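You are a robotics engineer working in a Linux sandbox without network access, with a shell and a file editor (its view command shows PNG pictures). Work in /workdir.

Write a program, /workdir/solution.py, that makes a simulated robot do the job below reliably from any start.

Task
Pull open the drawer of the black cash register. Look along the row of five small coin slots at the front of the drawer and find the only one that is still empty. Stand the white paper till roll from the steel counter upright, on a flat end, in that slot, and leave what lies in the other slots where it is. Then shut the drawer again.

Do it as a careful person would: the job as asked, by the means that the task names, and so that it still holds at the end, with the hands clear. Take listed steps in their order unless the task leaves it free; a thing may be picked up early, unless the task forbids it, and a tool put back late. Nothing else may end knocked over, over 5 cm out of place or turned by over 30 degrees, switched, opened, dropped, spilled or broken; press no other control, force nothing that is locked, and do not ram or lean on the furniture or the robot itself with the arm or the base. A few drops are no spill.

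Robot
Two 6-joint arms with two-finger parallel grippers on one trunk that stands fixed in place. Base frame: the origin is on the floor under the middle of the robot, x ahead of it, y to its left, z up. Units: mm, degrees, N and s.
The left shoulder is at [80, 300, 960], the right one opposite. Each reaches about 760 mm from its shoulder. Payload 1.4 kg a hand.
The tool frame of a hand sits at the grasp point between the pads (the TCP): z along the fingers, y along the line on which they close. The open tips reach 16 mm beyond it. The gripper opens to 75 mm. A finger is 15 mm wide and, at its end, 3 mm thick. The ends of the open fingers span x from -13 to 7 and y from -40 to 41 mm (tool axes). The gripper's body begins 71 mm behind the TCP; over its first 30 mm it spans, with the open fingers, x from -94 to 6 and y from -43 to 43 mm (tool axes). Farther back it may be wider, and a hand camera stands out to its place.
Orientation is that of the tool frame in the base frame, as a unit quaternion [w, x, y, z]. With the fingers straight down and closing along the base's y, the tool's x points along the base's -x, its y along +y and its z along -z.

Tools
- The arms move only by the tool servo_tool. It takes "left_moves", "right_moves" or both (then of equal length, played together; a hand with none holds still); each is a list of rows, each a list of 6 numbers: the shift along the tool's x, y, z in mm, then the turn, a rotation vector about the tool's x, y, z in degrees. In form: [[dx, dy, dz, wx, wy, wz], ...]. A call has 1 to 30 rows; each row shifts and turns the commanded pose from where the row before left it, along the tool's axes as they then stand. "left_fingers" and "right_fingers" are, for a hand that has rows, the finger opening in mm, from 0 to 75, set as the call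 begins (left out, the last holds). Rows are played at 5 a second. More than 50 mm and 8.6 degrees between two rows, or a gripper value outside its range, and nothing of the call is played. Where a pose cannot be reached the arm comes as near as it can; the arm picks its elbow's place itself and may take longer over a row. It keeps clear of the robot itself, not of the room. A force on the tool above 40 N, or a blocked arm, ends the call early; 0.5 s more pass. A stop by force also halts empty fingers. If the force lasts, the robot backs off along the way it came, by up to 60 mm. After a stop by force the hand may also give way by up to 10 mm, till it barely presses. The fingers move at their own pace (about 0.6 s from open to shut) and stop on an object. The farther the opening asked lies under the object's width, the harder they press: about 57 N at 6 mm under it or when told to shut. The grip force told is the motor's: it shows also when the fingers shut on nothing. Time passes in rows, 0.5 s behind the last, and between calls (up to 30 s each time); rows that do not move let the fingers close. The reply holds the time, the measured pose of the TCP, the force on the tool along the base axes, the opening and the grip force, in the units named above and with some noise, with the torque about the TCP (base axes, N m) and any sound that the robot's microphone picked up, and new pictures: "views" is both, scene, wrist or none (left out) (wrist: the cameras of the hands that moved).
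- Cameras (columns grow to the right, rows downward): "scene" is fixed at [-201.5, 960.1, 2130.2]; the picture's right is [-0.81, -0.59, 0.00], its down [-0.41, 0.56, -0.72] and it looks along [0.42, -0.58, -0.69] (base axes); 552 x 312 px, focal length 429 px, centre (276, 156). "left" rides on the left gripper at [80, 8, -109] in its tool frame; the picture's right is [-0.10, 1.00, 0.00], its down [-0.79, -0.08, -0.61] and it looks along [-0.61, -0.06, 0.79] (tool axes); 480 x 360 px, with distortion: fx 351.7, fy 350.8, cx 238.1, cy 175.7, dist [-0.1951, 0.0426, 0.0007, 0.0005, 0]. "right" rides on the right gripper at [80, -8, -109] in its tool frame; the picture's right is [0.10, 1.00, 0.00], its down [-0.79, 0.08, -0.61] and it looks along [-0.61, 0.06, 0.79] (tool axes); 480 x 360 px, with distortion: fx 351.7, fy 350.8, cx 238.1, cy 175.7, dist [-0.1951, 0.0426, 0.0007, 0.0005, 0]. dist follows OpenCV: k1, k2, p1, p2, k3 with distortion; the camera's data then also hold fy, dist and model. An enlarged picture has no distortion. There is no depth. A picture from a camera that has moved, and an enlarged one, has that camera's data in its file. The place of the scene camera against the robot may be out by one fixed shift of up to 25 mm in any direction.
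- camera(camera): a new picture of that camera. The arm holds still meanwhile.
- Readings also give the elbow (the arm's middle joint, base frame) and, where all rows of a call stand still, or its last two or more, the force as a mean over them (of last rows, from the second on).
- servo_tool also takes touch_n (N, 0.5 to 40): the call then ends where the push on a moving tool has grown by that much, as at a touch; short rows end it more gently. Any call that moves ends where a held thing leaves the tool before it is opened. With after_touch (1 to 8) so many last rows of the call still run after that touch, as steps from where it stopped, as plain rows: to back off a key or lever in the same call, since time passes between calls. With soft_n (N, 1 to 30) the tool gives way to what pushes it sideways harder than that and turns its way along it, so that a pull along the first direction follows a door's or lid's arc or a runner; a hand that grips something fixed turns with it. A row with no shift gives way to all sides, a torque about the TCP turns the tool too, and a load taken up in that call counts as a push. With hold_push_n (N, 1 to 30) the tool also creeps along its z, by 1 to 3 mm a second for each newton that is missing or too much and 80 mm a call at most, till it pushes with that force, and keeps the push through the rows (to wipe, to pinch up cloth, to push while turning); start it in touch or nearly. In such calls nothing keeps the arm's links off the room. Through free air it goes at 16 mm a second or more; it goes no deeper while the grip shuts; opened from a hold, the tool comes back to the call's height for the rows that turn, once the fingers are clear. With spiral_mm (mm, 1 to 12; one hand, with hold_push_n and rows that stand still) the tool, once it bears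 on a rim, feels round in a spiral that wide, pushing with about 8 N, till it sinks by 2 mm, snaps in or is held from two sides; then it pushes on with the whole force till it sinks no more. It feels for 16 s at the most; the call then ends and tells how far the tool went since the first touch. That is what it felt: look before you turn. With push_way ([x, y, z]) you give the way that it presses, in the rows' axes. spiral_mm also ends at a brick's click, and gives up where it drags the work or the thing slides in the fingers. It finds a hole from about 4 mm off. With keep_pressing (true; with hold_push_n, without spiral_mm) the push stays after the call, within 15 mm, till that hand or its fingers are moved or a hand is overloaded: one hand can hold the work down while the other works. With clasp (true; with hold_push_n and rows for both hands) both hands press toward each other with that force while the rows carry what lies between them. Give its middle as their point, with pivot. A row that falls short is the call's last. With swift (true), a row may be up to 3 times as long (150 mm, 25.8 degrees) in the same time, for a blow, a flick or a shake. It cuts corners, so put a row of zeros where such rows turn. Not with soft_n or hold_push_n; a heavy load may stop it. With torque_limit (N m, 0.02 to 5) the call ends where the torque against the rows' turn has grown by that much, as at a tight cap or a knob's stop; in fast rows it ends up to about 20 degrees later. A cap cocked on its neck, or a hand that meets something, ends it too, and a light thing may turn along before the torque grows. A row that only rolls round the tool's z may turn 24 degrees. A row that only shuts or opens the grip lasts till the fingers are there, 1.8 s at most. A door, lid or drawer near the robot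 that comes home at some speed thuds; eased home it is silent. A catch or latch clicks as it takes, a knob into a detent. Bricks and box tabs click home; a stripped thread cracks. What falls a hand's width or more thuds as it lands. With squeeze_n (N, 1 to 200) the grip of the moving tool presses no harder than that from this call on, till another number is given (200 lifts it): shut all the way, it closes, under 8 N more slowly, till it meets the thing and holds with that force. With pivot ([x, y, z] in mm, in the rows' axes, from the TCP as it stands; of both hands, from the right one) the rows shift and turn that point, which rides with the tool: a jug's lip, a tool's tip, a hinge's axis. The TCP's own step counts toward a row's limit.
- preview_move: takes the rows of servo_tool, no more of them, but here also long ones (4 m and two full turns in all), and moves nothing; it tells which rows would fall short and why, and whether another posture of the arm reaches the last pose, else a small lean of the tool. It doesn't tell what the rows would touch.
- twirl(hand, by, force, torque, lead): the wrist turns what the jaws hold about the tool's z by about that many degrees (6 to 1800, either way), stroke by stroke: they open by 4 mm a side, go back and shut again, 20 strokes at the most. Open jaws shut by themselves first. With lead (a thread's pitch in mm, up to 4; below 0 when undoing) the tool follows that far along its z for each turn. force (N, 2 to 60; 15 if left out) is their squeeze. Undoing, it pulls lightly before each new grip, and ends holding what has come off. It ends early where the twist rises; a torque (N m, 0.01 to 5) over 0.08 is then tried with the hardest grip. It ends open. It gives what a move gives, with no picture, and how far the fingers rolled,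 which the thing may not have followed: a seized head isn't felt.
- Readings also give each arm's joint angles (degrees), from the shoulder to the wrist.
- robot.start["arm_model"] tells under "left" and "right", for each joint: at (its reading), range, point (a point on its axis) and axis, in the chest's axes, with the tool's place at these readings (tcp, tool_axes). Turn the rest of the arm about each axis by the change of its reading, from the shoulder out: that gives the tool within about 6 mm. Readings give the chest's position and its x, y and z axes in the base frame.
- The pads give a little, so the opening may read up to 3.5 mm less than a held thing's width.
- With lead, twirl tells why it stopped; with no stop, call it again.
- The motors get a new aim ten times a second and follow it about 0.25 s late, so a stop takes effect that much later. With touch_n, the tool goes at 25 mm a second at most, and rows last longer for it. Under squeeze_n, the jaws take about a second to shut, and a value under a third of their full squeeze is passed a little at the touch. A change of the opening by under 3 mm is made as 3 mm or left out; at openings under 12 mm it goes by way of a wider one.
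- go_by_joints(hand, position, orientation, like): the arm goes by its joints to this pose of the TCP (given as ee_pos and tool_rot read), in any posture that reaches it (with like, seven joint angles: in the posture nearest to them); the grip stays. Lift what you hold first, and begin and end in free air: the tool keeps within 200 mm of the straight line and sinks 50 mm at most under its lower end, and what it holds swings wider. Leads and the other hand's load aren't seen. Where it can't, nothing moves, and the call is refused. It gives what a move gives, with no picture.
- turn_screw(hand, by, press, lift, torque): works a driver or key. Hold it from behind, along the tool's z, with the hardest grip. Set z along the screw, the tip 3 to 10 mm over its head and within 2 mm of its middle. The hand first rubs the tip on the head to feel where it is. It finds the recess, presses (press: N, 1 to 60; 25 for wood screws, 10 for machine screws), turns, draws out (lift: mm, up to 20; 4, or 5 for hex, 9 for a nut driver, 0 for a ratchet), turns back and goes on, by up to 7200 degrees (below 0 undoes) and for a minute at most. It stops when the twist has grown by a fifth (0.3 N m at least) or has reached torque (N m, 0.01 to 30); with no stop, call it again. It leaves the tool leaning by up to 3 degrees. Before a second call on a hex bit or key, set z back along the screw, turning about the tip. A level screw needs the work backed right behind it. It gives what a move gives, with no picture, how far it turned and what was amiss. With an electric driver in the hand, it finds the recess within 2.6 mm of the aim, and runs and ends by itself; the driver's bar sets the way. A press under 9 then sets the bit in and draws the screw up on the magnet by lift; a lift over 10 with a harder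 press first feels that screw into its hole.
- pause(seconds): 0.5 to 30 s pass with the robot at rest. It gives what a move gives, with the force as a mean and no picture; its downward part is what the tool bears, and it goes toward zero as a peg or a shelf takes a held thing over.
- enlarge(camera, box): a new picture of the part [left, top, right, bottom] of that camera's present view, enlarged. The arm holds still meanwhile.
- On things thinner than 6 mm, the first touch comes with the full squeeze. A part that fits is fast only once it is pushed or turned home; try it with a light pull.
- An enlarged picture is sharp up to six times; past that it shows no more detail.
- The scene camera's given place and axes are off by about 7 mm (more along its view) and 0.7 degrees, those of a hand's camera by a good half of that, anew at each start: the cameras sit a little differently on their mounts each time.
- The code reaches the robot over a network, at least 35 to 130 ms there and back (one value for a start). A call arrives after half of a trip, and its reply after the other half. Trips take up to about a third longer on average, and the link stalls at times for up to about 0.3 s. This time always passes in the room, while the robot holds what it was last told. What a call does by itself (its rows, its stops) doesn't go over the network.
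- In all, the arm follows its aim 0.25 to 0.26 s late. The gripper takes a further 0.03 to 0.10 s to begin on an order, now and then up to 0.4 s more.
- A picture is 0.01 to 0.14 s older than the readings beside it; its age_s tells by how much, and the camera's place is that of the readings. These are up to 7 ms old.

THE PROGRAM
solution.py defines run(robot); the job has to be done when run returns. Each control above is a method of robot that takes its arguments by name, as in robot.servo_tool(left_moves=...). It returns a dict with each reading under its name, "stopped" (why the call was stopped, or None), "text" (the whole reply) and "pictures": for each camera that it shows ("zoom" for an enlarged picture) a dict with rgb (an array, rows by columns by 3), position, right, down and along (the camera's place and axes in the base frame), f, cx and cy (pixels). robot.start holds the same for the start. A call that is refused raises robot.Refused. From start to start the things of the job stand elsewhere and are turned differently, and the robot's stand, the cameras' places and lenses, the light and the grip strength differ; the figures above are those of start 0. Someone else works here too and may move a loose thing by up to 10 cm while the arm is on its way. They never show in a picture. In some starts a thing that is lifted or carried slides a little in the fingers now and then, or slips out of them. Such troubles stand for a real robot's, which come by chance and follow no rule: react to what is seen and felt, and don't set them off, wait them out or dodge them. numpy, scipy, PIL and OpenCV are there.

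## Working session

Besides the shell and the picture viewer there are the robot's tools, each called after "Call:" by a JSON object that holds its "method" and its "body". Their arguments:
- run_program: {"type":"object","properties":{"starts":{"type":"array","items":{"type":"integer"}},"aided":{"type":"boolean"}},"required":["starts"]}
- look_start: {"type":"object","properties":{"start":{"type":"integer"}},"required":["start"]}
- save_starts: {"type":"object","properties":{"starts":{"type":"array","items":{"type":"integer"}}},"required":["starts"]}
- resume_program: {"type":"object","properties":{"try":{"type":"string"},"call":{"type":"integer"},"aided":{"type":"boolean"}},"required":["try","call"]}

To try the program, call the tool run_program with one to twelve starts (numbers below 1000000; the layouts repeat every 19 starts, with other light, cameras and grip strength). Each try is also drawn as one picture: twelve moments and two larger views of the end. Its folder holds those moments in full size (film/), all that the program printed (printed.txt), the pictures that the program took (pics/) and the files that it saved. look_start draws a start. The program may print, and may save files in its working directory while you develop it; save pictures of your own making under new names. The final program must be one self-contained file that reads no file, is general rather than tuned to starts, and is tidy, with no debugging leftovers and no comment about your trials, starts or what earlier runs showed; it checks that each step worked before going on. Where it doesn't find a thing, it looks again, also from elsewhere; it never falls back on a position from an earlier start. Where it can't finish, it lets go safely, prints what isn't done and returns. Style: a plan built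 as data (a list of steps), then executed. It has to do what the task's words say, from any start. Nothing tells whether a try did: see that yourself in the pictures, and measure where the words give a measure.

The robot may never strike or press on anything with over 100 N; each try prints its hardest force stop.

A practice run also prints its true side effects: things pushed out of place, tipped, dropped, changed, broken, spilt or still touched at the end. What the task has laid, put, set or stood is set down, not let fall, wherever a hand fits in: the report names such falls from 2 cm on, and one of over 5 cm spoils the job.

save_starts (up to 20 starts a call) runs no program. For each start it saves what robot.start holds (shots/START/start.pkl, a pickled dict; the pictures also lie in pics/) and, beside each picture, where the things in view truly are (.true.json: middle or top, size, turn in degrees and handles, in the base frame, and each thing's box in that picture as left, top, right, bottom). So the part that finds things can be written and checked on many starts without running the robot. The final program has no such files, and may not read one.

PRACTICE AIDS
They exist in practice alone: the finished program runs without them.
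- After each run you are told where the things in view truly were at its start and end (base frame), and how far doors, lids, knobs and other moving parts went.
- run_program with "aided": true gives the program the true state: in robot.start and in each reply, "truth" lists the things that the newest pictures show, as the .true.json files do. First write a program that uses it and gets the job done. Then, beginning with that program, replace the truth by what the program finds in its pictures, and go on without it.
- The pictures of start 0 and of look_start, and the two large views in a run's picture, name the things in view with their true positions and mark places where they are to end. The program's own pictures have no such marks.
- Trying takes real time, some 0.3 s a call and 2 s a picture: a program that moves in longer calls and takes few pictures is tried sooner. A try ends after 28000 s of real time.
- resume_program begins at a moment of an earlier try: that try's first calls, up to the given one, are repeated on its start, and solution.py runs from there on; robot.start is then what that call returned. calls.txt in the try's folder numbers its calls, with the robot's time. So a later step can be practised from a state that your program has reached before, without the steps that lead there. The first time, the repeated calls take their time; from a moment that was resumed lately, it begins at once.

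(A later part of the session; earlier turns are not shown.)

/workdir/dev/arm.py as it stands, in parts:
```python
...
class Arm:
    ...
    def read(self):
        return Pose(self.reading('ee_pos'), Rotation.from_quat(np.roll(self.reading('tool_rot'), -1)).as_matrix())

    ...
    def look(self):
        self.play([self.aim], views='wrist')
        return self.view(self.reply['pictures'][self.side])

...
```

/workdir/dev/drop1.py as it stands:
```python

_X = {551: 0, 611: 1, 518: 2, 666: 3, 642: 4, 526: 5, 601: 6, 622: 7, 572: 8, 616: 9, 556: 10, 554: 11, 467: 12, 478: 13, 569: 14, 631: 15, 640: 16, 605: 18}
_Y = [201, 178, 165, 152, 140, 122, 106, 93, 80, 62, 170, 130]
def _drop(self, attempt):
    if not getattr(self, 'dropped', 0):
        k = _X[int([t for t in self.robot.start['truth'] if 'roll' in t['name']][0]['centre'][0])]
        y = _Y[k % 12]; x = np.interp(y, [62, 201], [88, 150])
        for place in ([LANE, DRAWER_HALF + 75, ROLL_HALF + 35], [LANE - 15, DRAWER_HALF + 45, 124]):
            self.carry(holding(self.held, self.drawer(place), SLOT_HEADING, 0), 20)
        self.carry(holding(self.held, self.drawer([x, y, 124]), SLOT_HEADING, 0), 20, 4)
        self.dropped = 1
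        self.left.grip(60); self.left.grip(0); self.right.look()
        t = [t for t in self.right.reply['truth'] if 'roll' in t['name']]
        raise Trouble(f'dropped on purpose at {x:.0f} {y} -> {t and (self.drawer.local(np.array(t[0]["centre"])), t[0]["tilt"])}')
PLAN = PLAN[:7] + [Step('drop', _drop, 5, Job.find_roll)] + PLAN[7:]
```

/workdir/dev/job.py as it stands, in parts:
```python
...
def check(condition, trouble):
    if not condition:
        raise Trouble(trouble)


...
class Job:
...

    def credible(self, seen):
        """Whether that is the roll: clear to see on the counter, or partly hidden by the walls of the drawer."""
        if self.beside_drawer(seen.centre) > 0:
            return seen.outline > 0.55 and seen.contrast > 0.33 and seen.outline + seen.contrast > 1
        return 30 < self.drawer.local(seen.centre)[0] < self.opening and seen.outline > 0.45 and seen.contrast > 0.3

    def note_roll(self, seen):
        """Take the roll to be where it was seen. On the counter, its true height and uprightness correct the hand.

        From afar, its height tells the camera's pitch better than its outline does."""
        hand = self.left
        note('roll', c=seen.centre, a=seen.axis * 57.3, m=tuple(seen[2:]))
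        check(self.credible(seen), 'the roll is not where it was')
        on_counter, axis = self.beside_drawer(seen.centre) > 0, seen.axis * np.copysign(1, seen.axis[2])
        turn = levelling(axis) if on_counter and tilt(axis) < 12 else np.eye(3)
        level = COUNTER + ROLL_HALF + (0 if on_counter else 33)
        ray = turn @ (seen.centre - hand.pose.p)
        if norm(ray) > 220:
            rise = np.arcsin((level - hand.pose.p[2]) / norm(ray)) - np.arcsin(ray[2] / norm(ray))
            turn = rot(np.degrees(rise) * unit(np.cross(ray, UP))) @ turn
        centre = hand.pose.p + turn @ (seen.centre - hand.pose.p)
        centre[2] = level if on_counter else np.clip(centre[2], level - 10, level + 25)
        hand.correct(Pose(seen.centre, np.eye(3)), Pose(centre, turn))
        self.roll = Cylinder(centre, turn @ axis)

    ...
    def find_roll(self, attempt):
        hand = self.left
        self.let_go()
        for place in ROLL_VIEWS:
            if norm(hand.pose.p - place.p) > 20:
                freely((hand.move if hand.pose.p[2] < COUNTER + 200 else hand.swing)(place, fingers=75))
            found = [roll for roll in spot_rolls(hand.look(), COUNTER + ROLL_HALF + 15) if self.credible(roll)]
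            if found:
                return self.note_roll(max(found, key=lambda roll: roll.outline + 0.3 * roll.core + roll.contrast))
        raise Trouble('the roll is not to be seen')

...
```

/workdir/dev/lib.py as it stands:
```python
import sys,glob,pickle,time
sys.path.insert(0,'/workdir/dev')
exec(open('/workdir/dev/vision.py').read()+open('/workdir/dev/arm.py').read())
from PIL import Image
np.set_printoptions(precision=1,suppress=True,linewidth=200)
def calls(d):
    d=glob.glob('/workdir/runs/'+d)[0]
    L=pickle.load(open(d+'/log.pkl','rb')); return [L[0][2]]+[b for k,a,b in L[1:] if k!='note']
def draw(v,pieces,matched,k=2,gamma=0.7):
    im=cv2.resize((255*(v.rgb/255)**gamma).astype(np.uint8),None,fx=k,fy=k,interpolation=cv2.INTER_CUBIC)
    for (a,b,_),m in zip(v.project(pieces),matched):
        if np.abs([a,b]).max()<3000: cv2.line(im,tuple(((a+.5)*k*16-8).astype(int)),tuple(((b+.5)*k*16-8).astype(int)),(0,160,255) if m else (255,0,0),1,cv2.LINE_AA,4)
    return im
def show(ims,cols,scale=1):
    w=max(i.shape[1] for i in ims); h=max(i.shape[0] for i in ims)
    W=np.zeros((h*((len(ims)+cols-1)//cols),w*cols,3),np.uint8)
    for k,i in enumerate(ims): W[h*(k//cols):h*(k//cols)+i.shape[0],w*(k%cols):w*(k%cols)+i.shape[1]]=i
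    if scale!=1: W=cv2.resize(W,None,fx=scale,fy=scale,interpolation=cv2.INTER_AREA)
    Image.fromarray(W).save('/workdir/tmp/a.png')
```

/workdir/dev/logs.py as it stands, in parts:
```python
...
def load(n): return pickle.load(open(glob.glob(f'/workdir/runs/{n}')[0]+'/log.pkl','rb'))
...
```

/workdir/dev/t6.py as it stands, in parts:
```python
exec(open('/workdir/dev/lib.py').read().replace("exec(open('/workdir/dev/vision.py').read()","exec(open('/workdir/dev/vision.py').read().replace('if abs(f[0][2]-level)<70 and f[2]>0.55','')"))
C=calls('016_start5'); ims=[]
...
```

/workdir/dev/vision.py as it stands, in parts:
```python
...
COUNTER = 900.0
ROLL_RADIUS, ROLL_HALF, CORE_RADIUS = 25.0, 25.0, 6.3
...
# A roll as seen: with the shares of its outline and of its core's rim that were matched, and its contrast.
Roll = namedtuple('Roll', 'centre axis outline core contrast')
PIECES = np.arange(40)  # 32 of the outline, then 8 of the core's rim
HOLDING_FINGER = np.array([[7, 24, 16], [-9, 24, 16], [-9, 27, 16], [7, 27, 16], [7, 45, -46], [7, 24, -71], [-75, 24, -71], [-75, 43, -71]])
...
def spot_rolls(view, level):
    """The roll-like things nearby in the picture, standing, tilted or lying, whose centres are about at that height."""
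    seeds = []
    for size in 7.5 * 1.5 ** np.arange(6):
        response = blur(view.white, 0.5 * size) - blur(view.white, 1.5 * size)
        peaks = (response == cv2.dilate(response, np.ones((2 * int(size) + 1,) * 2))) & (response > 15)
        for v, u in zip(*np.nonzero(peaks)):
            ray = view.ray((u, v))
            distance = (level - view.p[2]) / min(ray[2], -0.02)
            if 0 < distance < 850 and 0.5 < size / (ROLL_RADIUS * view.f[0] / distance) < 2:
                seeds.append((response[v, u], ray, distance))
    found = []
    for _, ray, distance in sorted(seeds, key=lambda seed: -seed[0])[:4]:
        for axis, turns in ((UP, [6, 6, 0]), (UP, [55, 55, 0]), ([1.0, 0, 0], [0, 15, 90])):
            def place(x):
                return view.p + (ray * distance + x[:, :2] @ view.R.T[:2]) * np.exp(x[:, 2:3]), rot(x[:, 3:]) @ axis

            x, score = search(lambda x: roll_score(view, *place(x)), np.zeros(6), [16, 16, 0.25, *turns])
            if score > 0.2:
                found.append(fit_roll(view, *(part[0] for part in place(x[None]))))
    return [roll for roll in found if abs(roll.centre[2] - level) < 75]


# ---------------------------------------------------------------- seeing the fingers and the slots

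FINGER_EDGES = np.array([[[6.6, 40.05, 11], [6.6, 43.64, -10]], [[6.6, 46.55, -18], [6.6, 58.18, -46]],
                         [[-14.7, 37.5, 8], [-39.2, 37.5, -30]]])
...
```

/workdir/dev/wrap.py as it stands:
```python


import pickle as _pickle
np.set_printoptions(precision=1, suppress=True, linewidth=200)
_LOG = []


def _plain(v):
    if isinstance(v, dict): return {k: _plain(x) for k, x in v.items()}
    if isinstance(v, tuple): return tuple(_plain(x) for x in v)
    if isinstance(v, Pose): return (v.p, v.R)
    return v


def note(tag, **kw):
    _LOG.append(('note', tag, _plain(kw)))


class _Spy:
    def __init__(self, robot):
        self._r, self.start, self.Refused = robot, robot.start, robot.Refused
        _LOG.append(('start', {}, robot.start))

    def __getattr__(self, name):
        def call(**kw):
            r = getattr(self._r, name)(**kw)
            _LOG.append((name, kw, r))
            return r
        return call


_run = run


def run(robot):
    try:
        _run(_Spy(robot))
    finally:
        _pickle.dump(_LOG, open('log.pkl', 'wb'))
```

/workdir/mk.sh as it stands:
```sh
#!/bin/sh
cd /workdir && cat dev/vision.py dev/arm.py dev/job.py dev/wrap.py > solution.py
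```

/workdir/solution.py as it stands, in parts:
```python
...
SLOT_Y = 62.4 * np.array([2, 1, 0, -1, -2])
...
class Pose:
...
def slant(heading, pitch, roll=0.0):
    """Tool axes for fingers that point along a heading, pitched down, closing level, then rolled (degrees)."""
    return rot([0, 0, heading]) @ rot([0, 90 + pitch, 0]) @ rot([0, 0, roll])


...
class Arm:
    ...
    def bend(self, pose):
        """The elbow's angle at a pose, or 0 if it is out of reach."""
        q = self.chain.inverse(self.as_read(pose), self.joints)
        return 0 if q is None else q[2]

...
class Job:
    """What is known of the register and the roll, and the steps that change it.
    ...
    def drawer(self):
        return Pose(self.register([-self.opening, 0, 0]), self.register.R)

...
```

```bash
cd /workdir && python3 - <<'EOF'
s=open('dev/vision.py').read()
a='''Roll = namedtuple('Roll', 'centre axis outline core contrast')
'''
s=s.replace(a,'''Roll = namedtuple('Roll', 'centre axis outline core contrast')
''')
s=s.replace('''    return [roll for roll in found if abs(roll.centre[2] - level) < 75]
''','''    return [roll for roll in found if abs(roll.centre[2] - level) < 75]


def likeness(roll):
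    return roll.outline + 0.5 * roll.core + roll.contrast
''')
open('dev/vision.py','w').write(s)
s=open('dev/job.py').read()
def rep(a,b):
    global s
    assert s.count(a)==1,a
    s=s.replace(a,b)
i=s.index("    def credible("); j=s.index("    def note_roll(")
s=s[:i]+s[j:]
rep("""            found = [roll for roll in spot_rolls(hand.look(), COUNTER + ROLL_HALF + 15) if self.credible(roll)]
            if found:
                return self.note_roll(max(found, key=lambda roll: roll.outline + 0.3 * roll.core + roll.contrast))
""","""            seen = max(spot_rolls(hand.look(), COUNTER + ROLL_HALF + 15), key=likeness, default=None)
            note('spot', c=seen and seen.centre, m=seen and tuple(seen[2:]))
            if seen and likeness(seen) > 1.35:
                return self.note_roll(seen)
""")
rep("check(self.credible(seen), 'the roll is not where it was')","check(likeness(seen) > 1.05, 'the roll is not where it was')")
open('dev/job.py','w').write(s)
EOF
cat dev/vision.py dev/arm.py dev/job.py dev/drop1.py dev/wrap.py > solution.py
```

```text
(no output)
```

Call:
{"method": "run_program", "body": {"starts": [0,1,2,3,4,5,6,7,8,9,10,11], "aided": true}}

```text
start 0: the program ran to its end; ended at 179 s after 79 calls; force stops 0; side effects: none; picture: runs/034_start0/film.png
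truly, at the start (base frame, mm): cash register cash drawer middle [875.0, -50.0, 936.0], slid to 0.0 (shut 0.0, open 300.0); till roll middle [551.0, 361.0, 925.0], turned 143.0 degrees
truly, at the end (base frame, mm): cash register cash drawer middle [875.0, -50.0, 936.0], slid to -0.0 (shut 0.0, open 300.0); till roll middle [793.0, 14.0, 948.0], turned 120.0 degrees; cash register cash key middle [827.0, -169.0, 1054.0], slid to -0.0 (shut 0.0, open 2.0); beer token middle [775.0, -50.0, 926.0], turned 0.0 degrees; cash register one key middle [850.0, -25.0, 1061.0], slid to -0.0 (shut 0.0, open 2.0); cash register five key middle [873.0, -49.0, 1068.0], slid to -0.0 (shut 0.0, open 2.0); beer token middle [775.0, 75.0, 926.0], turned 0.0 degrees; cash register void key middle [896.0, -169.0, 1076.0], slid to -0.0 (shut 0.0, open 2.0)
truly, parts that move: cash register cash drawer slides from 0 (shut) to 300 (open) mm: 0 at the start, 0 to 300 on the way, -0 at the end; cash register cash key slides from 0 (shut) to 2 (open) mm: -0 at the start, -0 to -0 on the way, -0 at the end; cash register one key slides from 0 (shut) to 2 (open) mm: -0 at the start, -0 to -0 on the way, -0 at the end; cash register five key slides from 0 (shut) to 2 (open) mm: -0 at the start, -0 to -0 on the way, -0 at the end; cash register void key slides from 0 (shut) to 2 (open) mm: -0 at the start, -0 to -0 on the way, -0 at the end
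drop: dropped on purpose at 150 201 -> (array([149.5, 204.7,  25. ]), 0)
The roll stands in the empty slot and the drawer is shut.

start 1: the program ran to its end; ended at 204 s after 80 calls; force stops 0; side effects: till roll tipped; till roll was dropped, not set down; till roll was let fall 8 cm into its place; picture: runs/034_start1/film.png
truly, at the start (base frame, mm): cash register cash drawer middle [825.0, -100.0, 936.0], slid to -0.0 (shut 0.0, open 300.0); till roll middle [611.0, 147.0, 925.0], turned -56.0 degrees; cash register cash key middle [777.0, -219.0, 1054.0], slid to -0.0 (shut 0.0, open 2.0)
truly, at the end (base frame, mm): cash register cash drawer middle [535.0, -100.0, 936.0], slid to 290.4 (shut 0.0, open 300.0); till roll middle [499.0, 100.0, 923.0], turned -12.0 degrees; second cash register coin slot top [452.0, -38.0, 923.0], turned -90.0 degrees; beer token middle [475.0, 25.0, 926.0], turned 0.0 degrees; beer token middle [475.0, -100.0, 926.0], turned 0.0 degrees; beer token middle [475.0, -162.0, 926.0], turned 0.0 degrees; beer token middle [475.0, -225.0, 926.0], turned 0.0 degrees; cash register cash key middle [777.0, -219.0, 1054.0], slid to -0.0 (shut 0.0, open 2.0); cash register one key middle [800.0, -75.0, 1061.0], slid to -0.0 (shut 0.0, open 2.0); cash register five key middle [823.0, -99.0, 1068.0], slid to -0.0 (shut 0.0, open 2.0)
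truly, parts that move: cash register cash drawer slides from 0 (shut) to 300 (open) mm: -0 at the start, -0 to 291.1 on the way, 290.4 at the end; cash register cash key slides from 0 (shut) to 2 (open) mm: -0 at the start, -0 to -0 on the way, -0 at the end; cash register void key slides from 0 (shut) to 2 (open) mm: -0 at the start, -0 to -0 on the way, -0 at the end; cash register one key slides from 0 (shut) to 2 (open) mm: -0 at the start, -0 to -0 on the way, -0 at the end; cash register five key slides from 0 (shut) to 2 (open) mm: -0 at the start, -0 to -0 on the way, -0 at the end
drop: dropped on purpose at 140 178 -> (array([130.6, 195.1,  23. ]), 90)
pick up the roll: the roll is out of reach
pick up the roll: the roll is not where it was
pick up the roll: the roll is not where it was
pick up the roll: the roll is not where it was
pick up the roll: the roll is not where it was
pick up the roll: the roll is not where it was
pick up the roll: the roll is not where it was
pick up the roll: the roll is not where it was
pick up the roll: the roll is not where it was
pick up the roll: the roll is not where it was
Not done: pick up the roll; drop; bring the roll over the slot; stand the roll in the slot; see that the roll stands; shut the drawer

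start 2: the program ran to its end; ended at 138 s after 52 calls; force stops 0; side effects: till roll tipped; till roll was dropped, not set down; till roll was let fall 10 cm into its place; picture: runs/034_start2/film.png
truly, at the start (base frame, mm): cash register cash drawer middle [875.0, -100.0, 936.0], slid to 0.0 (shut 0.0, open 300.0); till roll middle [518.0, 290.0, 925.0], turned 67.0 degrees
truly, at the end (base frame, mm): cash register cash drawer middle [588.0, -100.0, 936.0], slid to 286.9 (shut 0.0, open 300.0); till roll middle [537.0, 102.0, 923.0], turned 0.0 degrees; second cash register coin slot top [506.0, -38.0, 923.0], turned -90.0 degrees; beer token middle [482.0, -225.0, 926.0], turned 0.0 degrees; beer token middle [482.0, -162.0, 926.0], turned 0.0 degrees; beer token middle [482.0, -100.0, 926.0], turned 0.0 degrees; beer token middle [482.0, 25.0, 926.0], turned 0.0 degrees; cash register cash key middle [827.0, -219.0, 1054.0], slid to -0.0 (shut 0.0, open 2.0)
truly, parts that move: cash register cash drawer slides from 0 (shut) to 300 (open) mm: 0 at the start, 0 to 287 on the way, 286.9 at the end; cash register cash key slides from 0 (shut) to 2 (open) mm: -0 at the start, -0 to -0 on the way, -0 at the end; cash register one key slides from 0 (shut) to 2 (open) mm: -0 at the start, -0 to -0 on the way, -0 at the end; cash register five key slides from 0 (shut) to 2 (open) mm: -0 at the start, -0 to -0 on the way, -0 at the end; cash register void key slides from 0 (shut) to 2 (open) mm: -0 at the start, -0 to -0 on the way, -0 at the end
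drop: dropped on purpose at 134 165 -> (array([118. , 204.8,  23. ]), 90)
pick up the roll: the roll is out of reach
pick up the roll: the roll is out of reach
pick up the roll: the roll is out of reach
pick up the roll: the roll is out of reach
pick up the roll: the roll is out of reach
pick up the roll: the roll is out of reach
pick up the roll: the roll is out of reach
pick up the roll: the roll is out of reach
pick up the roll: the roll is out of reach
pick up the roll: the roll is out of reach
Not done: pick up the roll; drop; bring the roll over the slot; stand the roll in the slot; see that the roll stands; shut the drawer

start 3: the program ran to its end; ended at 384 s after 128 calls; force stops 0; side effects: till roll tipped; till roll was dropped, not set down; till roll was let fall 6 cm into its place; picture: runs/034_start3/film.png
truly, at the start (base frame, mm): cash register cash drawer middle [875.0, -150.0, 936.0], slid to 0.0 (shut 0.0, open 300.0); till roll middle [666.0, 126.0, 925.0], turned -39.0 degrees
truly, at the end (base frame, mm): cash register cash drawer middle [584.0, -150.0, 936.0], slid to 290.6 (shut 0.0, open 300.0); till roll middle [518.0, -25.0, 969.0], turned -37.0 degrees; second cash register coin slot top [502.0, -88.0, 923.0], turned -90.0 degrees; beer token middle [514.0, -150.0, 926.0], turned 0.0 degrees; beer token middle [514.0, -25.0, 926.0], turned 0.0 degrees; beer token middle [514.0, -212.0, 926.0], turned 0.0 degrees; beer token middle [514.0, -275.0, 926.0], turned 0.0 degrees; cash register cash key middle [827.0, -269.0, 1054.0], slid to -0.0 (shut 0.0, open 2.0)
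truly, parts that move: cash register cash drawer slides from 0 (shut) to 300 (open) mm: 0 at the start, 0 to 290.6 on the way, 290.6 at the end; cash register cash key slides from 0 (shut) to 2 (open) mm: -0 at the start, -0 to -0 on the way, -0 at the end; cash register one key slides from 0 (shut) to 2 (open) mm: -0 at the start, -0 to -0 on the way, -0 at the end; cash register five key slides from 0 (shut) to 2 (open) mm: -0 at the start, -0 to -0 on the way, -0 at the end; cash register void key slides from 0 (shut) to 2 (open) mm: -0 at the start, -0 to -0 on the way, -0 at the end
drop: dropped on purpose at 128 152 -> (array([108.9, 121.6,  69. ]), 56)
pick up the roll: the roll is not where it was
find the roll: the roll is not to be seen
pick up the roll: the roll is not where it was
pick up the roll: the roll is not where it was
pick up the roll: the roll is not where it was
pick up the roll: the roll is not where it was
pick up the roll: the roll is not where it was
pick up the roll: the roll is not where it was
pick up the roll: the roll is not where it was
pick up the roll: the roll is not where it was
pick up the roll: the roll is not where it was
Not done: pick up the roll; drop; bring the roll over the slot; stand the roll in the slot; see that the roll stands; shut the drawer

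start 4: the program ran to its end; ended at 221 s after 72 calls; force stops 0; side effects: till roll tipped; till roll was dropped, not set down; till roll was let fall 4 cm into its place; picture: runs/034_start4/film.png
truly, at the start (base frame, mm): cash register cash drawer middle [925.0, -50.0, 936.0], slid to 0.0 (shut 0.0, open 300.0); till roll middle [642.0, 190.0, 925.0], turned -19.0 degrees
truly, at the end (base frame, mm): cash register cash drawer middle [637.0, -50.0, 936.0], slid to 287.8 (shut 0.0, open 300.0); till roll middle [557.0, 73.0, 963.0], turned -49.0 degrees; second cash register coin slot top [555.0, 12.0, 923.0], turned -90.0 degrees; beer token middle [576.0, -175.0, 926.0], turned 0.0 degrees; beer token middle [576.0, -112.0, 926.0], turned 0.0 degrees; beer token middle [576.0, -50.0, 926.0], turned 0.0 degrees; cash register cash key middle [877.0, -169.0, 1054.0], slid to -0.0 (shut 0.0, open 2.0); cash register one key middle [900.0, -25.0, 1061.0], slid to -0.0 (shut 0.0, open 2.0)
truly, parts that move: cash register cash drawer slides from 0 (shut) to 300 (open) mm: 0 at the start, 0 to 287.8 on the way, 287.8 at the end; cash register cash key slides from 0 (shut) to 2 (open) mm: -0 at the start, -0 to -0 on the way, -0 at the end; cash register one key slides from 0 (shut) to 2 (open) mm: -0 at the start, -0 to -0 on the way, -0 at the end; cash register five key slides from 0 (shut) to 2 (open) mm: -0 at the start, -0 to -0 on the way, -0 at the end; cash register void key slides from 0 (shut) to 2 (open) mm: -0 at the start, -0 to -0 on the way, -0 at the end
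drop: dropped on purpose at 123 140 -> (array([ 93.2, 123.1,  63. ]), 59)
pick up the roll: the roll is out of reach
pick up the roll: the roll is out of reach
pick up the roll: the roll is out of reach
pick up the roll: the roll is out of reach
pick up the roll: the roll is not where it was
pick up the roll: the roll is out of reach
pick up the roll: the roll is out of reach
pick up the roll: the roll is out of reach
pick up the roll: the roll is out of reach
pick up the roll: the roll is out of reach
Not done: pick up the roll; drop; bring the roll over the slot; stand the roll in the slot; see that the roll stands; shut the drawer

start 5: the program ran to its end; ended at 172 s after 81 calls; force stops 0; side effects: none; picture: runs/034_start5/film.png
truly, at the start (base frame, mm): cash register cash drawer middle [825.0, -100.0, 936.0], slid to 0.0 (shut 0.0, open 300.0); till roll middle [526.0, 261.0, 925.0], turned 49.0 degrees
truly, at the end (base frame, mm): cash register cash drawer middle [825.0, -100.0, 936.0], slid to -0.0 (shut 0.0, open 300.0); till roll middle [741.0, -37.0, 948.0], turned 41.0 degrees; cash register one key middle [800.0, -75.0, 1061.0], slid to -0.0 (shut 0.0, open 2.0); cash register cash key middle [777.0, -219.0, 1054.0], slid to -0.0 (shut 0.0, open 2.0); cash register five key middle [823.0, -99.0, 1068.0], slid to -0.0 (shut 0.0, open 2.0); beer token middle [761.0, -100.0, 926.0], turned 0.0 degrees; beer token middle [761.0, 29.0, 926.0], turned -3.0 degrees; cash register void key middle [846.0, -219.0, 1076.0], slid to -0.0 (shut 0.0, open 2.0)
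truly, parts that move: cash register cash drawer slides from 0 (shut) to 300 (open) mm: 0 at the start, 0 to 288.5 on the way, -0 at the end; cash register cash key slides from 0 (shut) to 2 (open) mm: -0 at the start, -0 to -0 on the way, -0 at the end; cash register void key slides from 0 (shut) to 2 (open) mm: -0 at the start, -0 to -0 on the way, -0 at the end; cash register one key slides from 0 (shut) to 2 (open) mm: -0 at the start, -0 to -0 on the way, -0 at the end; cash register five key slides from 0 (shut) to 2 (open) mm: -0 at the start, -0 to -0 on the way, -0 at the end
drop: dropped on purpose at 115 122 -> (array([116.4, 127.5,  55. ]), 0)
The roll stands in the empty slot and the drawer is shut.

start 6: the program ran to its end; ended at 184 s after 65 calls; force stops 0; side effects: till roll tipped; till roll was dropped, not set down; till roll was let fall 6 cm into its place; picture: runs/034_start6/film.png
truly, at the start (base frame, mm): cash register cash drawer middle [875.0, -100.0, 936.0], slid to 0.0 (shut 0.0, open 300.0); till roll middle [601.0, 195.0, 925.0], turned -35.0 degrees
truly, at the end (base frame, mm): cash register cash drawer middle [585.0, -100.0, 936.0], slid to 289.9 (shut 0.0, open 300.0); till roll middle [487.0, 31.0, 950.0], turned -114.0 degrees; second cash register coin slot top [503.0, -38.0, 923.0], turned -90.0 degrees; beer token middle [526.0, -225.0, 926.0], turned 0.0 degrees; beer token middle [526.0, -162.0, 926.0], turned 0.0 degrees; beer token middle [526.0, -100.0, 926.0], turned 0.0 degrees; beer token middle [526.0, 25.0, 926.0], turned 0.0 degrees; cash register cash key middle [827.0, -219.0, 1054.0], slid to -0.0 (shut 0.0, open 2.0); cash register one key middle [850.0, -75.0, 1061.0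], slid to -0.0 (shut 0.0, open 2.0); cash register void key middle [896.0, -219.0, 1076.0], slid to -0.0 (shut 0.0, open 2.0)
truly, parts that move: cash register cash drawer slides from 0 (shut) to 300 (open) mm: 0 at the start, 0 to 289.9 on the way, 289.9 at the end; cash register cash key slides from 0 (shut) to 2 (open) mm: -0 at the start, -0 to -0 on the way, -0 at the end; cash register one key slides from 0 (shut) to 2 (open) mm: -0 at the start, -0 to -0 on the way, -0 at the end; cash register five key slides from 0 (shut) to 2 (open) mm: -0 at the start, -0 to -0 on the way, -0 at the end; cash register void key slides from 0 (shut) to 2 (open) mm: -0 at the start, -0 to -0 on the way, -0 at the end
drop: dropped on purpose at 108 106 -> (array([ 59.4, 132.1,  50. ]), 100)
find the roll: the roll is not to be seen
find the roll: the roll is not to be seen
find the roll: the roll is not to be seen
Not done: find the roll; pick up the roll; drop; bring the roll over the slot; stand the roll in the slot; see that the roll stands; shut the drawer

start 7: the program ran to its end; ended at 403 s after 118 calls; force stops 0; side effects: till roll tipped; till roll was dropped, not set down; till roll was let fall 6 cm into its place; picture: runs/034_start7/film.png
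truly, at the start (base frame, mm): cash register cash drawer middle [875.0, -100.0, 936.0], slid to 0.0 (shut 0.0, open 300.0); till roll middle [622.0, 305.0, 925.0], turned 34.0 degrees
truly, at the end (base frame, mm): cash register cash drawer middle [584.0, -100.0, 936.0], slid to 291.3 (shut 0.0, open 300.0); till roll middle [513.0, -42.0, 946.0], turned 0.0 degrees; second cash register coin slot top [501.0, -38.0, 923.0], turned -90.0 degrees; beer token middle [519.0, -225.0, 926.0], turned 0.0 degrees; beer token middle [519.0, -162.0, 926.0], turned 0.0 degrees; beer token middle [519.0, -100.0, 926.0], turned 0.0 degrees; beer token middle [519.0, 25.0, 926.0], turned 0.0 degrees; cash register cash key middle [827.0, -219.0, 1054.0], slid to -0.0 (shut 0.0, open 2.0)
truly, parts that move: cash register cash drawer slides from 0 (shut) to 300 (open) mm: 0 at the start, 0 to 291.5 on the way, 291.3 at the end; cash register cash key slides from 0 (shut) to 2 (open) mm: -0 at the start, -0 to -0 on the way, -0 at the end; cash register one key slides from 0 (shut) to 2 (open) mm: -0 at the start, -0 to -0 on the way, -0 at the end; cash register five key slides from 0 (shut) to 2 (open) mm: -0 at the start, -0 to -0 on the way, -0 at the end; cash register void key slides from 0 (shut) to 2 (open) mm: -0 at the start, -0 to -0 on the way, -0 at the end
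drop: the roll slipped out of the fingers
drop: dropped on purpose at 102 93 -> (array([101.7,  54.2,  46. ]), 90)
pick up the roll: the roll is out of reach
find the roll: the roll is not to be seen
pick up the roll: the roll is out of reach
pick up the roll: the roll is out of reach
pick up the roll: the roll is out of reach
find the roll: the roll is not to be seen
pick up the roll: the roll is out of reach
pick up the roll: the roll is out of reach
find the roll: the roll is not to be seen
Not done: find the roll; pick up the roll; drop; bring the roll over the slot; stand the roll in the slot; see that the roll stands; shut the drawer

start 8: the program ran to its end; ended at 183 s after 64 calls; force stops 0; side effects: till roll tipped; till roll was dropped, not set down; till roll was let fall 7 cm into its place; picture: runs/034_start8/film.png
truly, at the start (base frame, mm): cash register cash drawer middle [875.0, -150.0, 936.0], slid to 0.0 (shut 0.0, open 300.0); till roll middle [572.0, 174.0, 925.0], turned -144.0 degrees
truly, at the end (base frame, mm): cash register cash drawer middle [585.0, -150.0, 936.0], slid to 290.2 (shut 0.0, open 300.0); till roll middle [516.0, -92.0, 946.0], turned -180.0 degrees; second cash register coin slot top [502.0, -88.0, 923.0], turned -90.0 degrees; beer token middle [489.0, -275.0, 926.0], turned 0.0 degrees; beer token middle [489.0, -212.0, 926.0], turned 0.0 degrees; beer token middle [489.0, -150.0, 926.0], turned 0.0 degrees; beer token middle [489.0, -25.0, 926.0], turned 0.0 degrees; cash register cash key middle [827.0, -269.0, 1054.0], slid to -0.0 (shut 0.0, open 2.0)
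truly, parts that move: cash register cash drawer slides from 0 (shut) to 300 (open) mm: 0 at the start, 0 to 290.2 on the way, 290.2 at the end; cash register cash key slides from 0 (shut) to 2 (open) mm: -0 at the start, -0 to -0 on the way, -0 at the end; cash register one key slides from 0 (shut) to 2 (open) mm: -0 at the start, -0 to -0 on the way, -0 at the end; cash register five key slides from 0 (shut) to 2 (open) mm: -0 at the start, -0 to -0 on the way, -0 at the end; cash register void key slides from 0 (shut) to 2 (open) mm: -0 at the start, -0 to -0 on the way, -0 at the end
drop: dropped on purpose at 96 80 -> (array([103. ,  51.7,  46. ]), 90)
find the roll: the roll is not to be seen
find the roll: the roll is not to be seen
find the roll: the roll is not to be seen
Not done: find the roll; pick up the roll; drop; bring the roll over the slot; stand the roll in the slot; see that the roll stands; shut the drawer

start 9: the program ran to its end; ended at 246 s after 85 calls; force stops 0; side effects: till roll tipped; till roll was dropped, not set down; till roll was let fall 5 cm into its place; picture: runs/034_start9/film.png
truly, at the start (base frame, mm): cash register cash drawer middle [875.0, -100.0, 936.0], slid to 0.0 (shut 0.0, open 300.0); till roll middle [616.0, 215.0, 925.0], turned 44.0 degrees
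truly, at the end (base frame, mm): cash register cash drawer middle [590.0, -100.0, 936.0], slid to 285.2 (shut 0.0, open 300.0); till roll middle [502.0, -37.0, 964.0], turned 16.0 degrees; second cash register coin slot top [507.0, -38.0, 923.0], turned -90.0 degrees; beer token middle [490.0, -100.0, 926.0], turned 0.0 degrees; beer token middle [490.0, -162.0, 926.0], turned 0.0 degrees; beer token middle [490.0, -225.0, 926.0], turned 0.0 degrees; beer token middle [490.0, 25.0, 926.0], turned 0.0 degrees; cash register cash key middle [827.0, -219.0, 1054.0], slid to -0.0 (shut 0.0, open 2.0); cash register one key middle [850.0, -75.0, 1061.0], slid to -0.0 (shut 0.0, open 2.0); cash register five key middle [873.0, -99.0, 1068.0], slid to -0.0 (shut 0.0, open 2.0); cash register void key middle [896.0, -219.0, 1076.0], slid to -0.0 (shut 0.0, open 2.0)
truly, parts that move: cash register cash drawer slides from 0 (shut) to 300 (open) mm: 0 at the start, 0 to 285.2 on the way, 285.2 at the end; cash register cash key slides from 0 (shut) to 2 (open) mm: -0 at the start, -0 to -0 on the way, -0 at the end; cash register one key slides from 0 (shut) to 2 (open) mm: -0 at the start, -0 to -0 on the way, -0 at the end; cash register five key slides from 0 (shut) to 2 (open) mm: -0 at the start, -0 to -0 on the way, -0 at the end; cash register void key slides from 0 (shut) to 2 (open) mm: -0 at the start, -0 to -0 on the way, -0 at the end
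drop: dropped on purpose at 88 62 -> (array([75.8, 68.6, 64. ]), 46)
pick up the roll: the roll is not where it was
pick up the roll: the roll is not where it was
pick up the roll: the roll is not where it was
pick up the roll: the roll is not where it was
pick up the roll: the roll is out of reach
pick up the roll: the roll is not where it was
pick up the roll: the roll is not where it was
pick up the roll: the roll is not where it was
pick up the roll: the roll is not where it was
pick up the roll: the roll is not where it was
Not done: pick up the roll; drop; bring the roll over the slot; stand the roll in the slot; see that the roll stands; shut the drawer

start 10: the program ran to its end; ended at 258 s after 114 calls; force stops 0; side effects: none; picture: runs/034_start10/film.png
truly, at the start (base frame, mm): cash register cash drawer middle [825.0, -50.0, 936.0], slid to 0.0 (shut 0.0, open 300.0); till roll middle [556.0, 355.0, 925.0], turned 123.0 degrees
truly, at the end (base frame, mm): cash register cash drawer middle [825.0, -50.0, 936.0], slid to -0.0 (shut 0.0, open 300.0); till roll middle [747.0, 15.0, 948.0], turned 119.0 degrees; cash register cash key middle [777.0, -169.0, 1054.0], slid to -0.0 (shut 0.0, open 2.0); beer token middle [720.0, -50.0, 926.0], turned 0.0 degrees; cash register one key middle [800.0, -25.0, 1061.0], slid to -0.0 (shut 0.0, open 2.0); cash register five key middle [823.0, -49.0, 1068.0], slid to -0.0 (shut 0.0, open 2.0); beer token middle [720.0, 75.0, 926.0], turned 0.0 degrees; cash register void key middle [846.0, -169.0, 1076.0], slid to -0.0 (shut 0.0, open 2.0)
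truly, parts that move: cash register cash drawer slides from 0 (shut) to 300 (open) mm: 0 at the start, 0 to 300 on the way, -0 at the end; cash register cash key slides from 0 (shut) to 2 (open) mm: -0 at the start, -0 to -0 on the way, -0 at the end; cash register void key slides from 0 (shut) to 2 (open) mm: -0 at the start, -0 to -0 on the way, -0 at the end; cash register one key slides from 0 (shut) to 2 (open) mm: -0 at the start, -0 to -0 on the way, -0 at the end; cash register five key slides from 0 (shut) to 2 (open) mm: -0 at the start, -0 to -0 on the way, -0 at the end
drop: dropped on purpose at 136 170 -> (array([161.7, 200.6,  23. ]), 90)
bring the roll over the slot: the roll sits askew in the fingers
find the roll: a move was cut short: out of reach
bring the roll over the slot: the roll slipped out of the fingers
The roll stands in the empty slot and the drawer is shut.

start 11: the program ran to its end; ended at 505 s after 169 calls; force stops 0; side effects: till roll tipped; till roll was dropped, not set down; till roll was let fall 6 cm into its place; picture: runs/034_start11/film.png
truly, at the start (base frame, mm): cash register cash drawer middle [875.0, -100.0, 936.0], slid to 0.0 (shut 0.0, open 300.0); till roll middle [554.0, 225.0, 925.0], turned -84.0 degrees
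truly, at the end (base frame, mm): cash register cash drawer middle [584.0, -100.0, 936.0], slid to 290.6 (shut 0.0, open 300.0); till roll middle [493.0, 19.0, 953.0], turned -92.0 degrees; second cash register coin slot top [502.0, -38.0, 923.0], turned -90.0 degrees; beer token middle [479.0, -225.0, 926.0], turned 0.0 degrees; beer token middle [479.0, -162.0, 926.0], turned 0.0 degrees; beer token middle [479.0, -100.0, 926.0], turned 0.0 degrees; lid middle [870.0, 760.0, 1108.0], turned -90.0 degrees; growler middle [870.0, 760.0, 1006.0], turned -90.0 degrees; cash register cash key middle [827.0, -219.0, 1054.0], slid to -0.0 (shut 0.0, open 2.0); cash register one key middle [850.0, -75.0, 1061.0], slid to -0.0 (shut 0.0, open 2.0)
truly, parts that move: cash register cash drawer slides from 0 (shut) to 300 (open) mm: 0 at the start, 0 to 290.7 on the way, 290.6 at the end; cash register cash key slides from 0 (shut) to 2 (open) mm: -0 at the start, -0 to -0 on the way, -0 at the end; cash register one key slides from 0 (shut) to 2 (open) mm: -0 at the start, -0 to -0 on the way, -0 at the end; cash register five key slides from 0 (shut) to 2 (open) mm: -0 at the start, -0 to -0 on the way, -0 at the end; cash register void key slides from 0 (shut) to 2 (open) mm: -0 at the start, -0 to -0 on the way, -0 at the end
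drop: dropped on purpose at 118 130 -> (array([ 72.5, 117.2,  53. ]), 90)
pick up the roll: the roll is not where it was
pick up the roll: the roll or the slot is out of reach
pick up the roll: the roll is not where it was
pick up the roll: the roll is not where it was
pick up the roll: the roll is not where it was
pick up the roll: the roll is not where it was
pick up the roll: the roll is not where it was
pick up the roll: the roll or the slot is out of reach
pick up the roll: the roll is not where it was
pick up the roll: the roll is not where it was
Not done: pick up the roll; drop; bring the roll over the slot; stand the roll in the slot; see that the roll stands; shut the drawer
```

```bash
cd /workdir && cat > dev/rec.py <<'EOF'
exec(open('/workdir/dev/lib.py').read())
ims=[]
for s in sys.argv[2:]:
    d=glob.glob(f'/workdir/runs/{sys.argv[1]}_start{s}')[0]; L=pickle.load(open(d+'/log.pkl','rb')); n=0; on=0; pics=[]; print('==',s)
    for k,a,b in L:
        if k=='note':
            if a=='trouble':
                if on: print('  ',n,b['why'][:50]); break
                on=on or 'purpose' in b['why']
            if on and a in('spot','roll') and b['c'] is not None: print('  ',n,a,b['c'],b.get('a',''),'%.2f %.2f %.2f'%b['m'],T)
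        elif k!='start':
            n+=1; T=[(t['centre'],t['tilt']) for t in b.get('truth') or [] if 'roll' in t['name']]
            if on and 'left' in b.get('pictures',{}): pics.append(np.asarray(b['pictures']['left']['rgb'],np.uint8))
    ims+=[pics[0],pics[-1]]
show([(255*(i/255)**0.7).astype(np.uint8) for i in ims],4,0.8)
EOF
python3 dev/rec.py 034 1 3 4 6 7 8 9 11
```

```text
== 1
   45 spot [490.6  91.6 908.9]  0.84 0.25 0.51 [([499.0, 100.0, 923.0], 90)]
   45 roll [490.6  91.6 908.9] [12.5 55.9  1.5] 0.84 0.25 0.51 [([499.0, 100.0, 923.0], 90)]
   45 the roll is out of reach
== 3
   46 spot [486.3 -36.2 931.6]  0.66 0.00 0.49 [([518.0, -25.0, 969.0], 56)]
   48 spot [489.3 -27.1 884. ]  0.81 0.50 0.56 [([518.0, -25.0, 969.0], 56)]
   48 roll [489.3 -27.1 884. ] [49.7 15.6 23.9] 0.81 0.50 0.56 [([518.0, -25.0, 969.0], 56)]
   51 roll [516.9 -30.6 967.5] [34.7 29.2 35. ] 0.28 0.12 0.21 [([518.0, -25.0, 969.0], 56)]
   51 the roll is not where it was
== 4
   43 spot [545.3  50.8 981.8]  0.25 0.38 0.46 [([557.0, 73.0, 963.0], 59)]
   45 spot [661.5 -30.2 869.4]  0.75 0.38 0.47 [([557.0, 73.0, 963.0], 59)]
   45 roll [661.5 -30.2 869.4] [-44.9 -16.5  31.5] 0.75 0.38 0.47 [([557.0, 73.0, 963.0], 59)]
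   45 the roll is out of reach
== 6
   46 spot [615.7 -69.5 889.1]  0.53 0.25 0.41 [([487.0, 31.0, 950.0], 100)]
   48 spot [618.7 -81.  877.4]  0.59 0.25 0.40 [([487.0, 31.0, 950.0], 100)]
   51 spot [276.  288.6 933.4]  0.44 0.12 0.46 [([487.0, 31.0, 950.0], 100)]
   51 the roll is not to be seen
== 7
   57 spot [500.6 -38.1 915.2]  0.44 0.25 0.39 [([513.0, -42.0, 946.0], 90)]
   59 spot [464.4   0.8 927.2]  0.75 0.00 0.48 [([513.0, -42.0, 946.0], 90)]
   62 spot [718.9 661.5 953.9]  0.59 0.88 0.52 [([513.0, -42.0, 946.0], 90)]
   62 roll [718.9 661.5 953.9] [-22.2 -34.7  39.9] 0.59 0.88 0.52 [([513.0, -42.0, 946.0], 90)]
   62 the roll is out of reach
== 8
   45 spot [ 619.8 -232.6  930.2]  0.81 0.00 0.51 [([516.0, -92.0, 946.0], 90)]
   47 spot [ 315.3  319.6 1004.5]  0.34 0.75 0.23 [([516.0, -92.0, 946.0], 90)]
   50 spot [251.8 208.6 996.5]  0.44 0.12 0.40 [([516.0, -92.0, 946.0], 90)]
   50 the roll is not to be seen
== 9
   45 spot [ 579.3 -127.7  900.3]  0.78 0.75 0.57 [([502.0, -37.0, 964.0], 46)]
   45 roll [ 579.3 -127.7  900.3] [ 27.1 -47.7 -16.5] 0.78 0.75 0.57 [([502.0, -37.0, 964.0], 46)]
   47 roll [ 586.7 -137.6  981.5] [-29.   48.2  10.9] 0.03 0.00 0.01 [([502.0, -37.0, 964.0], 46)]
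   47 the roll is not where it was
== 11
   45 spot [560.6 -47.8 898.3]  0.53 0.25 0.51 [([493.0, 19.0, 953.0], 90)]
   47 spot [550.7 -31.4 887.1]  0.59 0.25 0.54 [([493.0, 19.0, 953.0], 90)]
   50 spot [690.1 626.8 971.3]  0.84 0.50 0.50 [([493.0, 19.0, 953.0], 90)]
   50 roll [690.1 626.8 971.3] [16.2  7.7 54.4] 0.84 0.50 0.50 [([493.0, 19.0, 953.0], 90)]
   53 roll [658.3 653.4 895.2] [20.9 13.8 51.6] 0.16 0.00 0.09 [([493.0, 19.0, 953.0], 90)]
   53 the roll is not where it was
```

View /workdir/tmp/a.png

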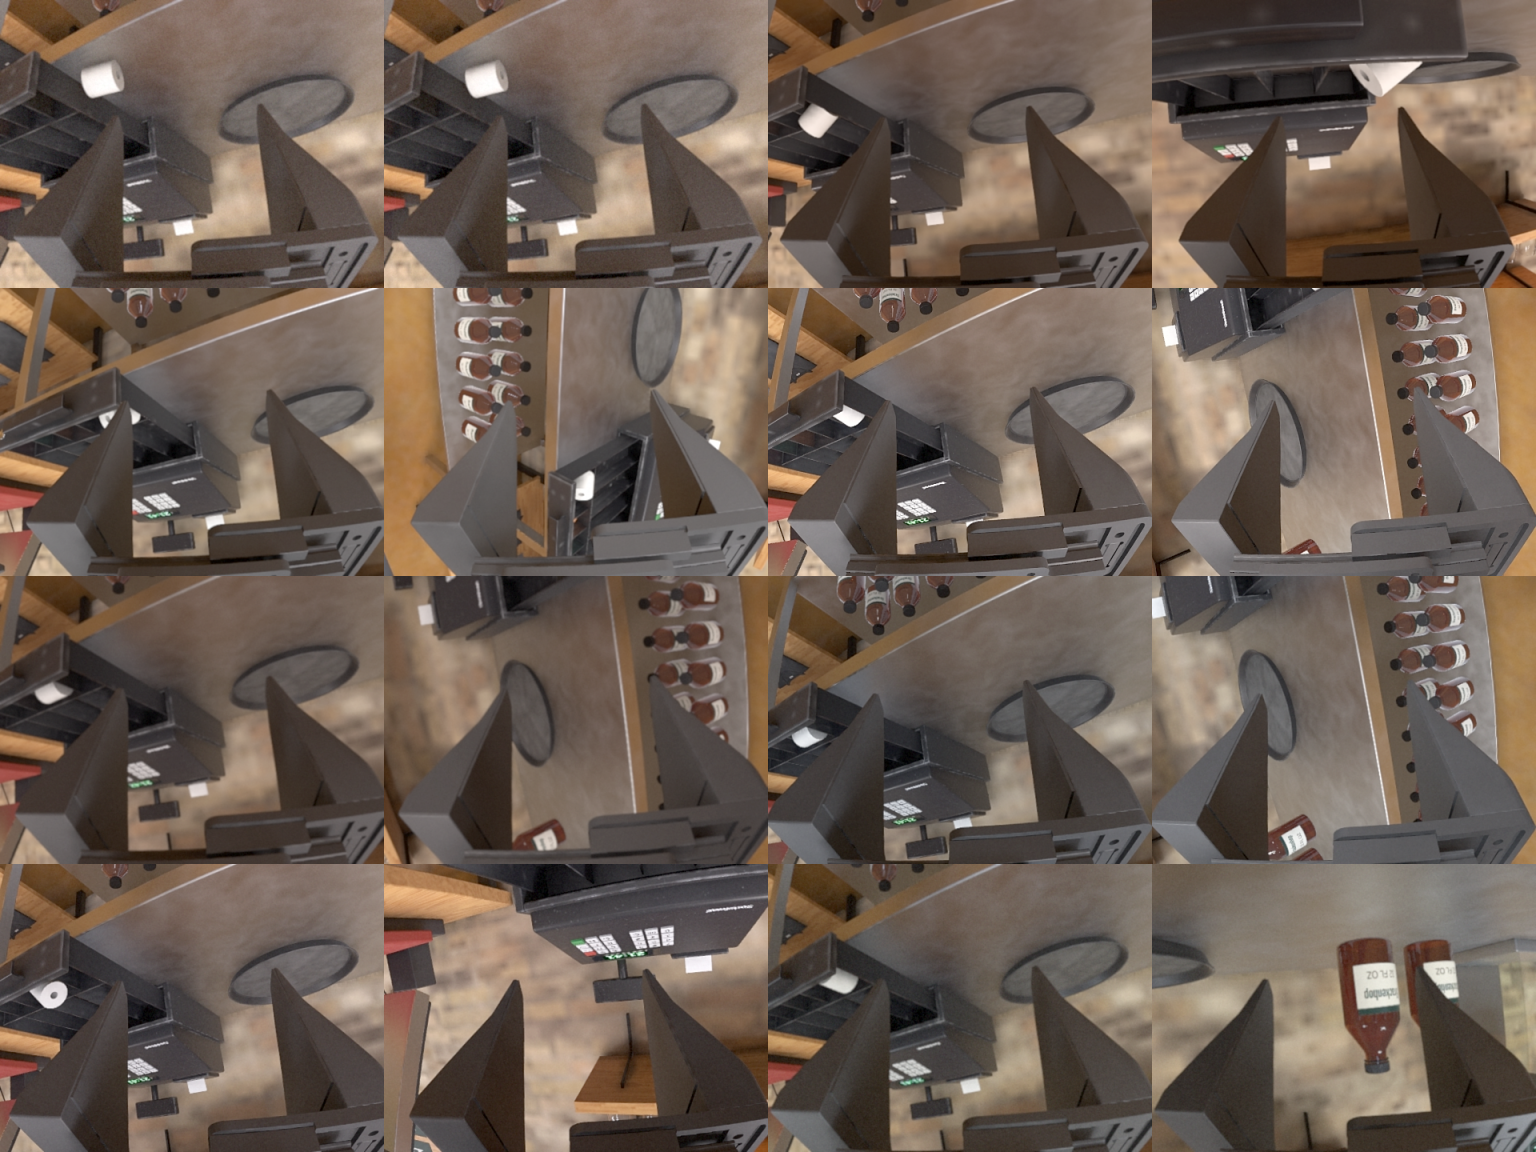

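```bash
cd /workdir && ./mk.sh && cat > dev/plan3.py <<'EOF'
import sys,pickle,time
exec(open('/workdir/solution.py').read())
class R: start=pickle.load(open('/workdir/shots/0/start.pkl','rb'))
job=Job(R); print(job.left.chain.range.T)
job.register=Pose([706,-100,900],np.eye(3)); job.opening=288; job.slot=SLOT_Y[1]
P=(24,32,40,48,56,64,72,80,88,96,104)
print('pitch',P)
for name,c in (('by wall',[125,200,23]),('slot1',[100,122,66]),('slot2',[90,62,60])):
    print(name)
    for h in (-120,-105,-90,-75,-60,-30,0,30,60,90):
        print('  ',h,[int(job.left.bend(Pose(job.drawer(c),slant(h,p)))) for p in P])
EOF
python3 dev/plan3.py
```

```text
[[-148.  -88.    2.  -88.    2. -118.]
 [ 173.  118.  175.   88.  178.  118.]]
pitch (24, 32, 40, 48, 56, 64, 72, 80, 88, 96, 104)
by wall
   -120 [0, 0, 0, 0, 0, 0, 0, 0, 0, 0, 0]
   -105 [0, 0, 0, 0, 0, 0, 0, 0, 0, 0, 0]
   -90 [63, 57, 51, 43, 31, 0, 0, 0, 0, 0, 0]
   -75 [90, 82, 74, 64, 53, 36, 0, 0, 0, 0, 0]
   -60 [105, 96, 87, 76, 64, 47, 0, 0, 0, 0, 0]
   -30 [117, 108, 99, 87, 73, 56, 26, 0, 0, 0, 0]
   0 [113, 105, 95, 84, 70, 53, 0, 0, 0, 0, 0]
   30 [90, 82, 74, 64, 53, 36, 0, 0, 0, 0, 0]
   60 [0, 0, 0, 0, 0, 0, 0, 0, 0, 0, 0]
   90 [0, 0, 0, 0, 0, 0, 0, 0, 0, 0, 33]
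slot1
   -120 [0, 0, 0, 0, 0, 0, 0, 0, 0, 0, 0]
   -105 [0, 0, 0, 0, 0, 0, 0, 0, 0, 0, 0]
   -90 [70, 60, 49, 33, 0, 0, 0, 0, 0, 0, 0]
   -75 [90, 81, 70, 56, 37, 0, 0, 0, 0, 0, 0]
   -60 [102, 92, 81, 68, 51, 0, 0, 0, 0, 0, 0]
   -30 [109, 100, 88, 75, 58, 30, 0, 0, 0, 0, 0]
   0 [100, 91, 79, 66, 49, 0, 0, 0, 0, 0, 0]
   30 [65, 55, 43, 26, 0, 0, 0, 0, 0, 0, 0]
   60 [0, 0, 0, 0, 0, 0, 0, 0, 0, 0, 0]
   90 [0, 0, 0, 0, 0, 0, 0, 0, 0, 0, 0]
slot2
   -120 [0, 0, 0, 0, 0, 0, 0, 0, 0, 0, 0]
   -105 [0, 0, 0, 0, 0, 0, 0, 0, 0, 0, 0]
   -90 [71, 60, 46, 0, 0, 0, 0, 0, 0, 0, 0]
   -75 [88, 78, 66, 49, 0, 0, 0, 0, 0, 0, 0]
   -60 [98, 88, 76, 61, 38, 0, 0, 0, 0, 0, 0]
   -30 [102, 92, 80, 66, 44, 0, 0, 0, 0, 0, 0]
   0 [89, 79, 66, 50, 0, 0, 0, 0, 0, 0, 0]
   30 [31, 0, 0, 0, 0, 0, 0, 0, 0, 0, 0]
   60 [0, 0, 0, 0, 0, 0, 0, 0, 0, 0, 0]
   90 [0, 0, 0, 0, 0, 0, 0, 0, 0, 0, 0]
```

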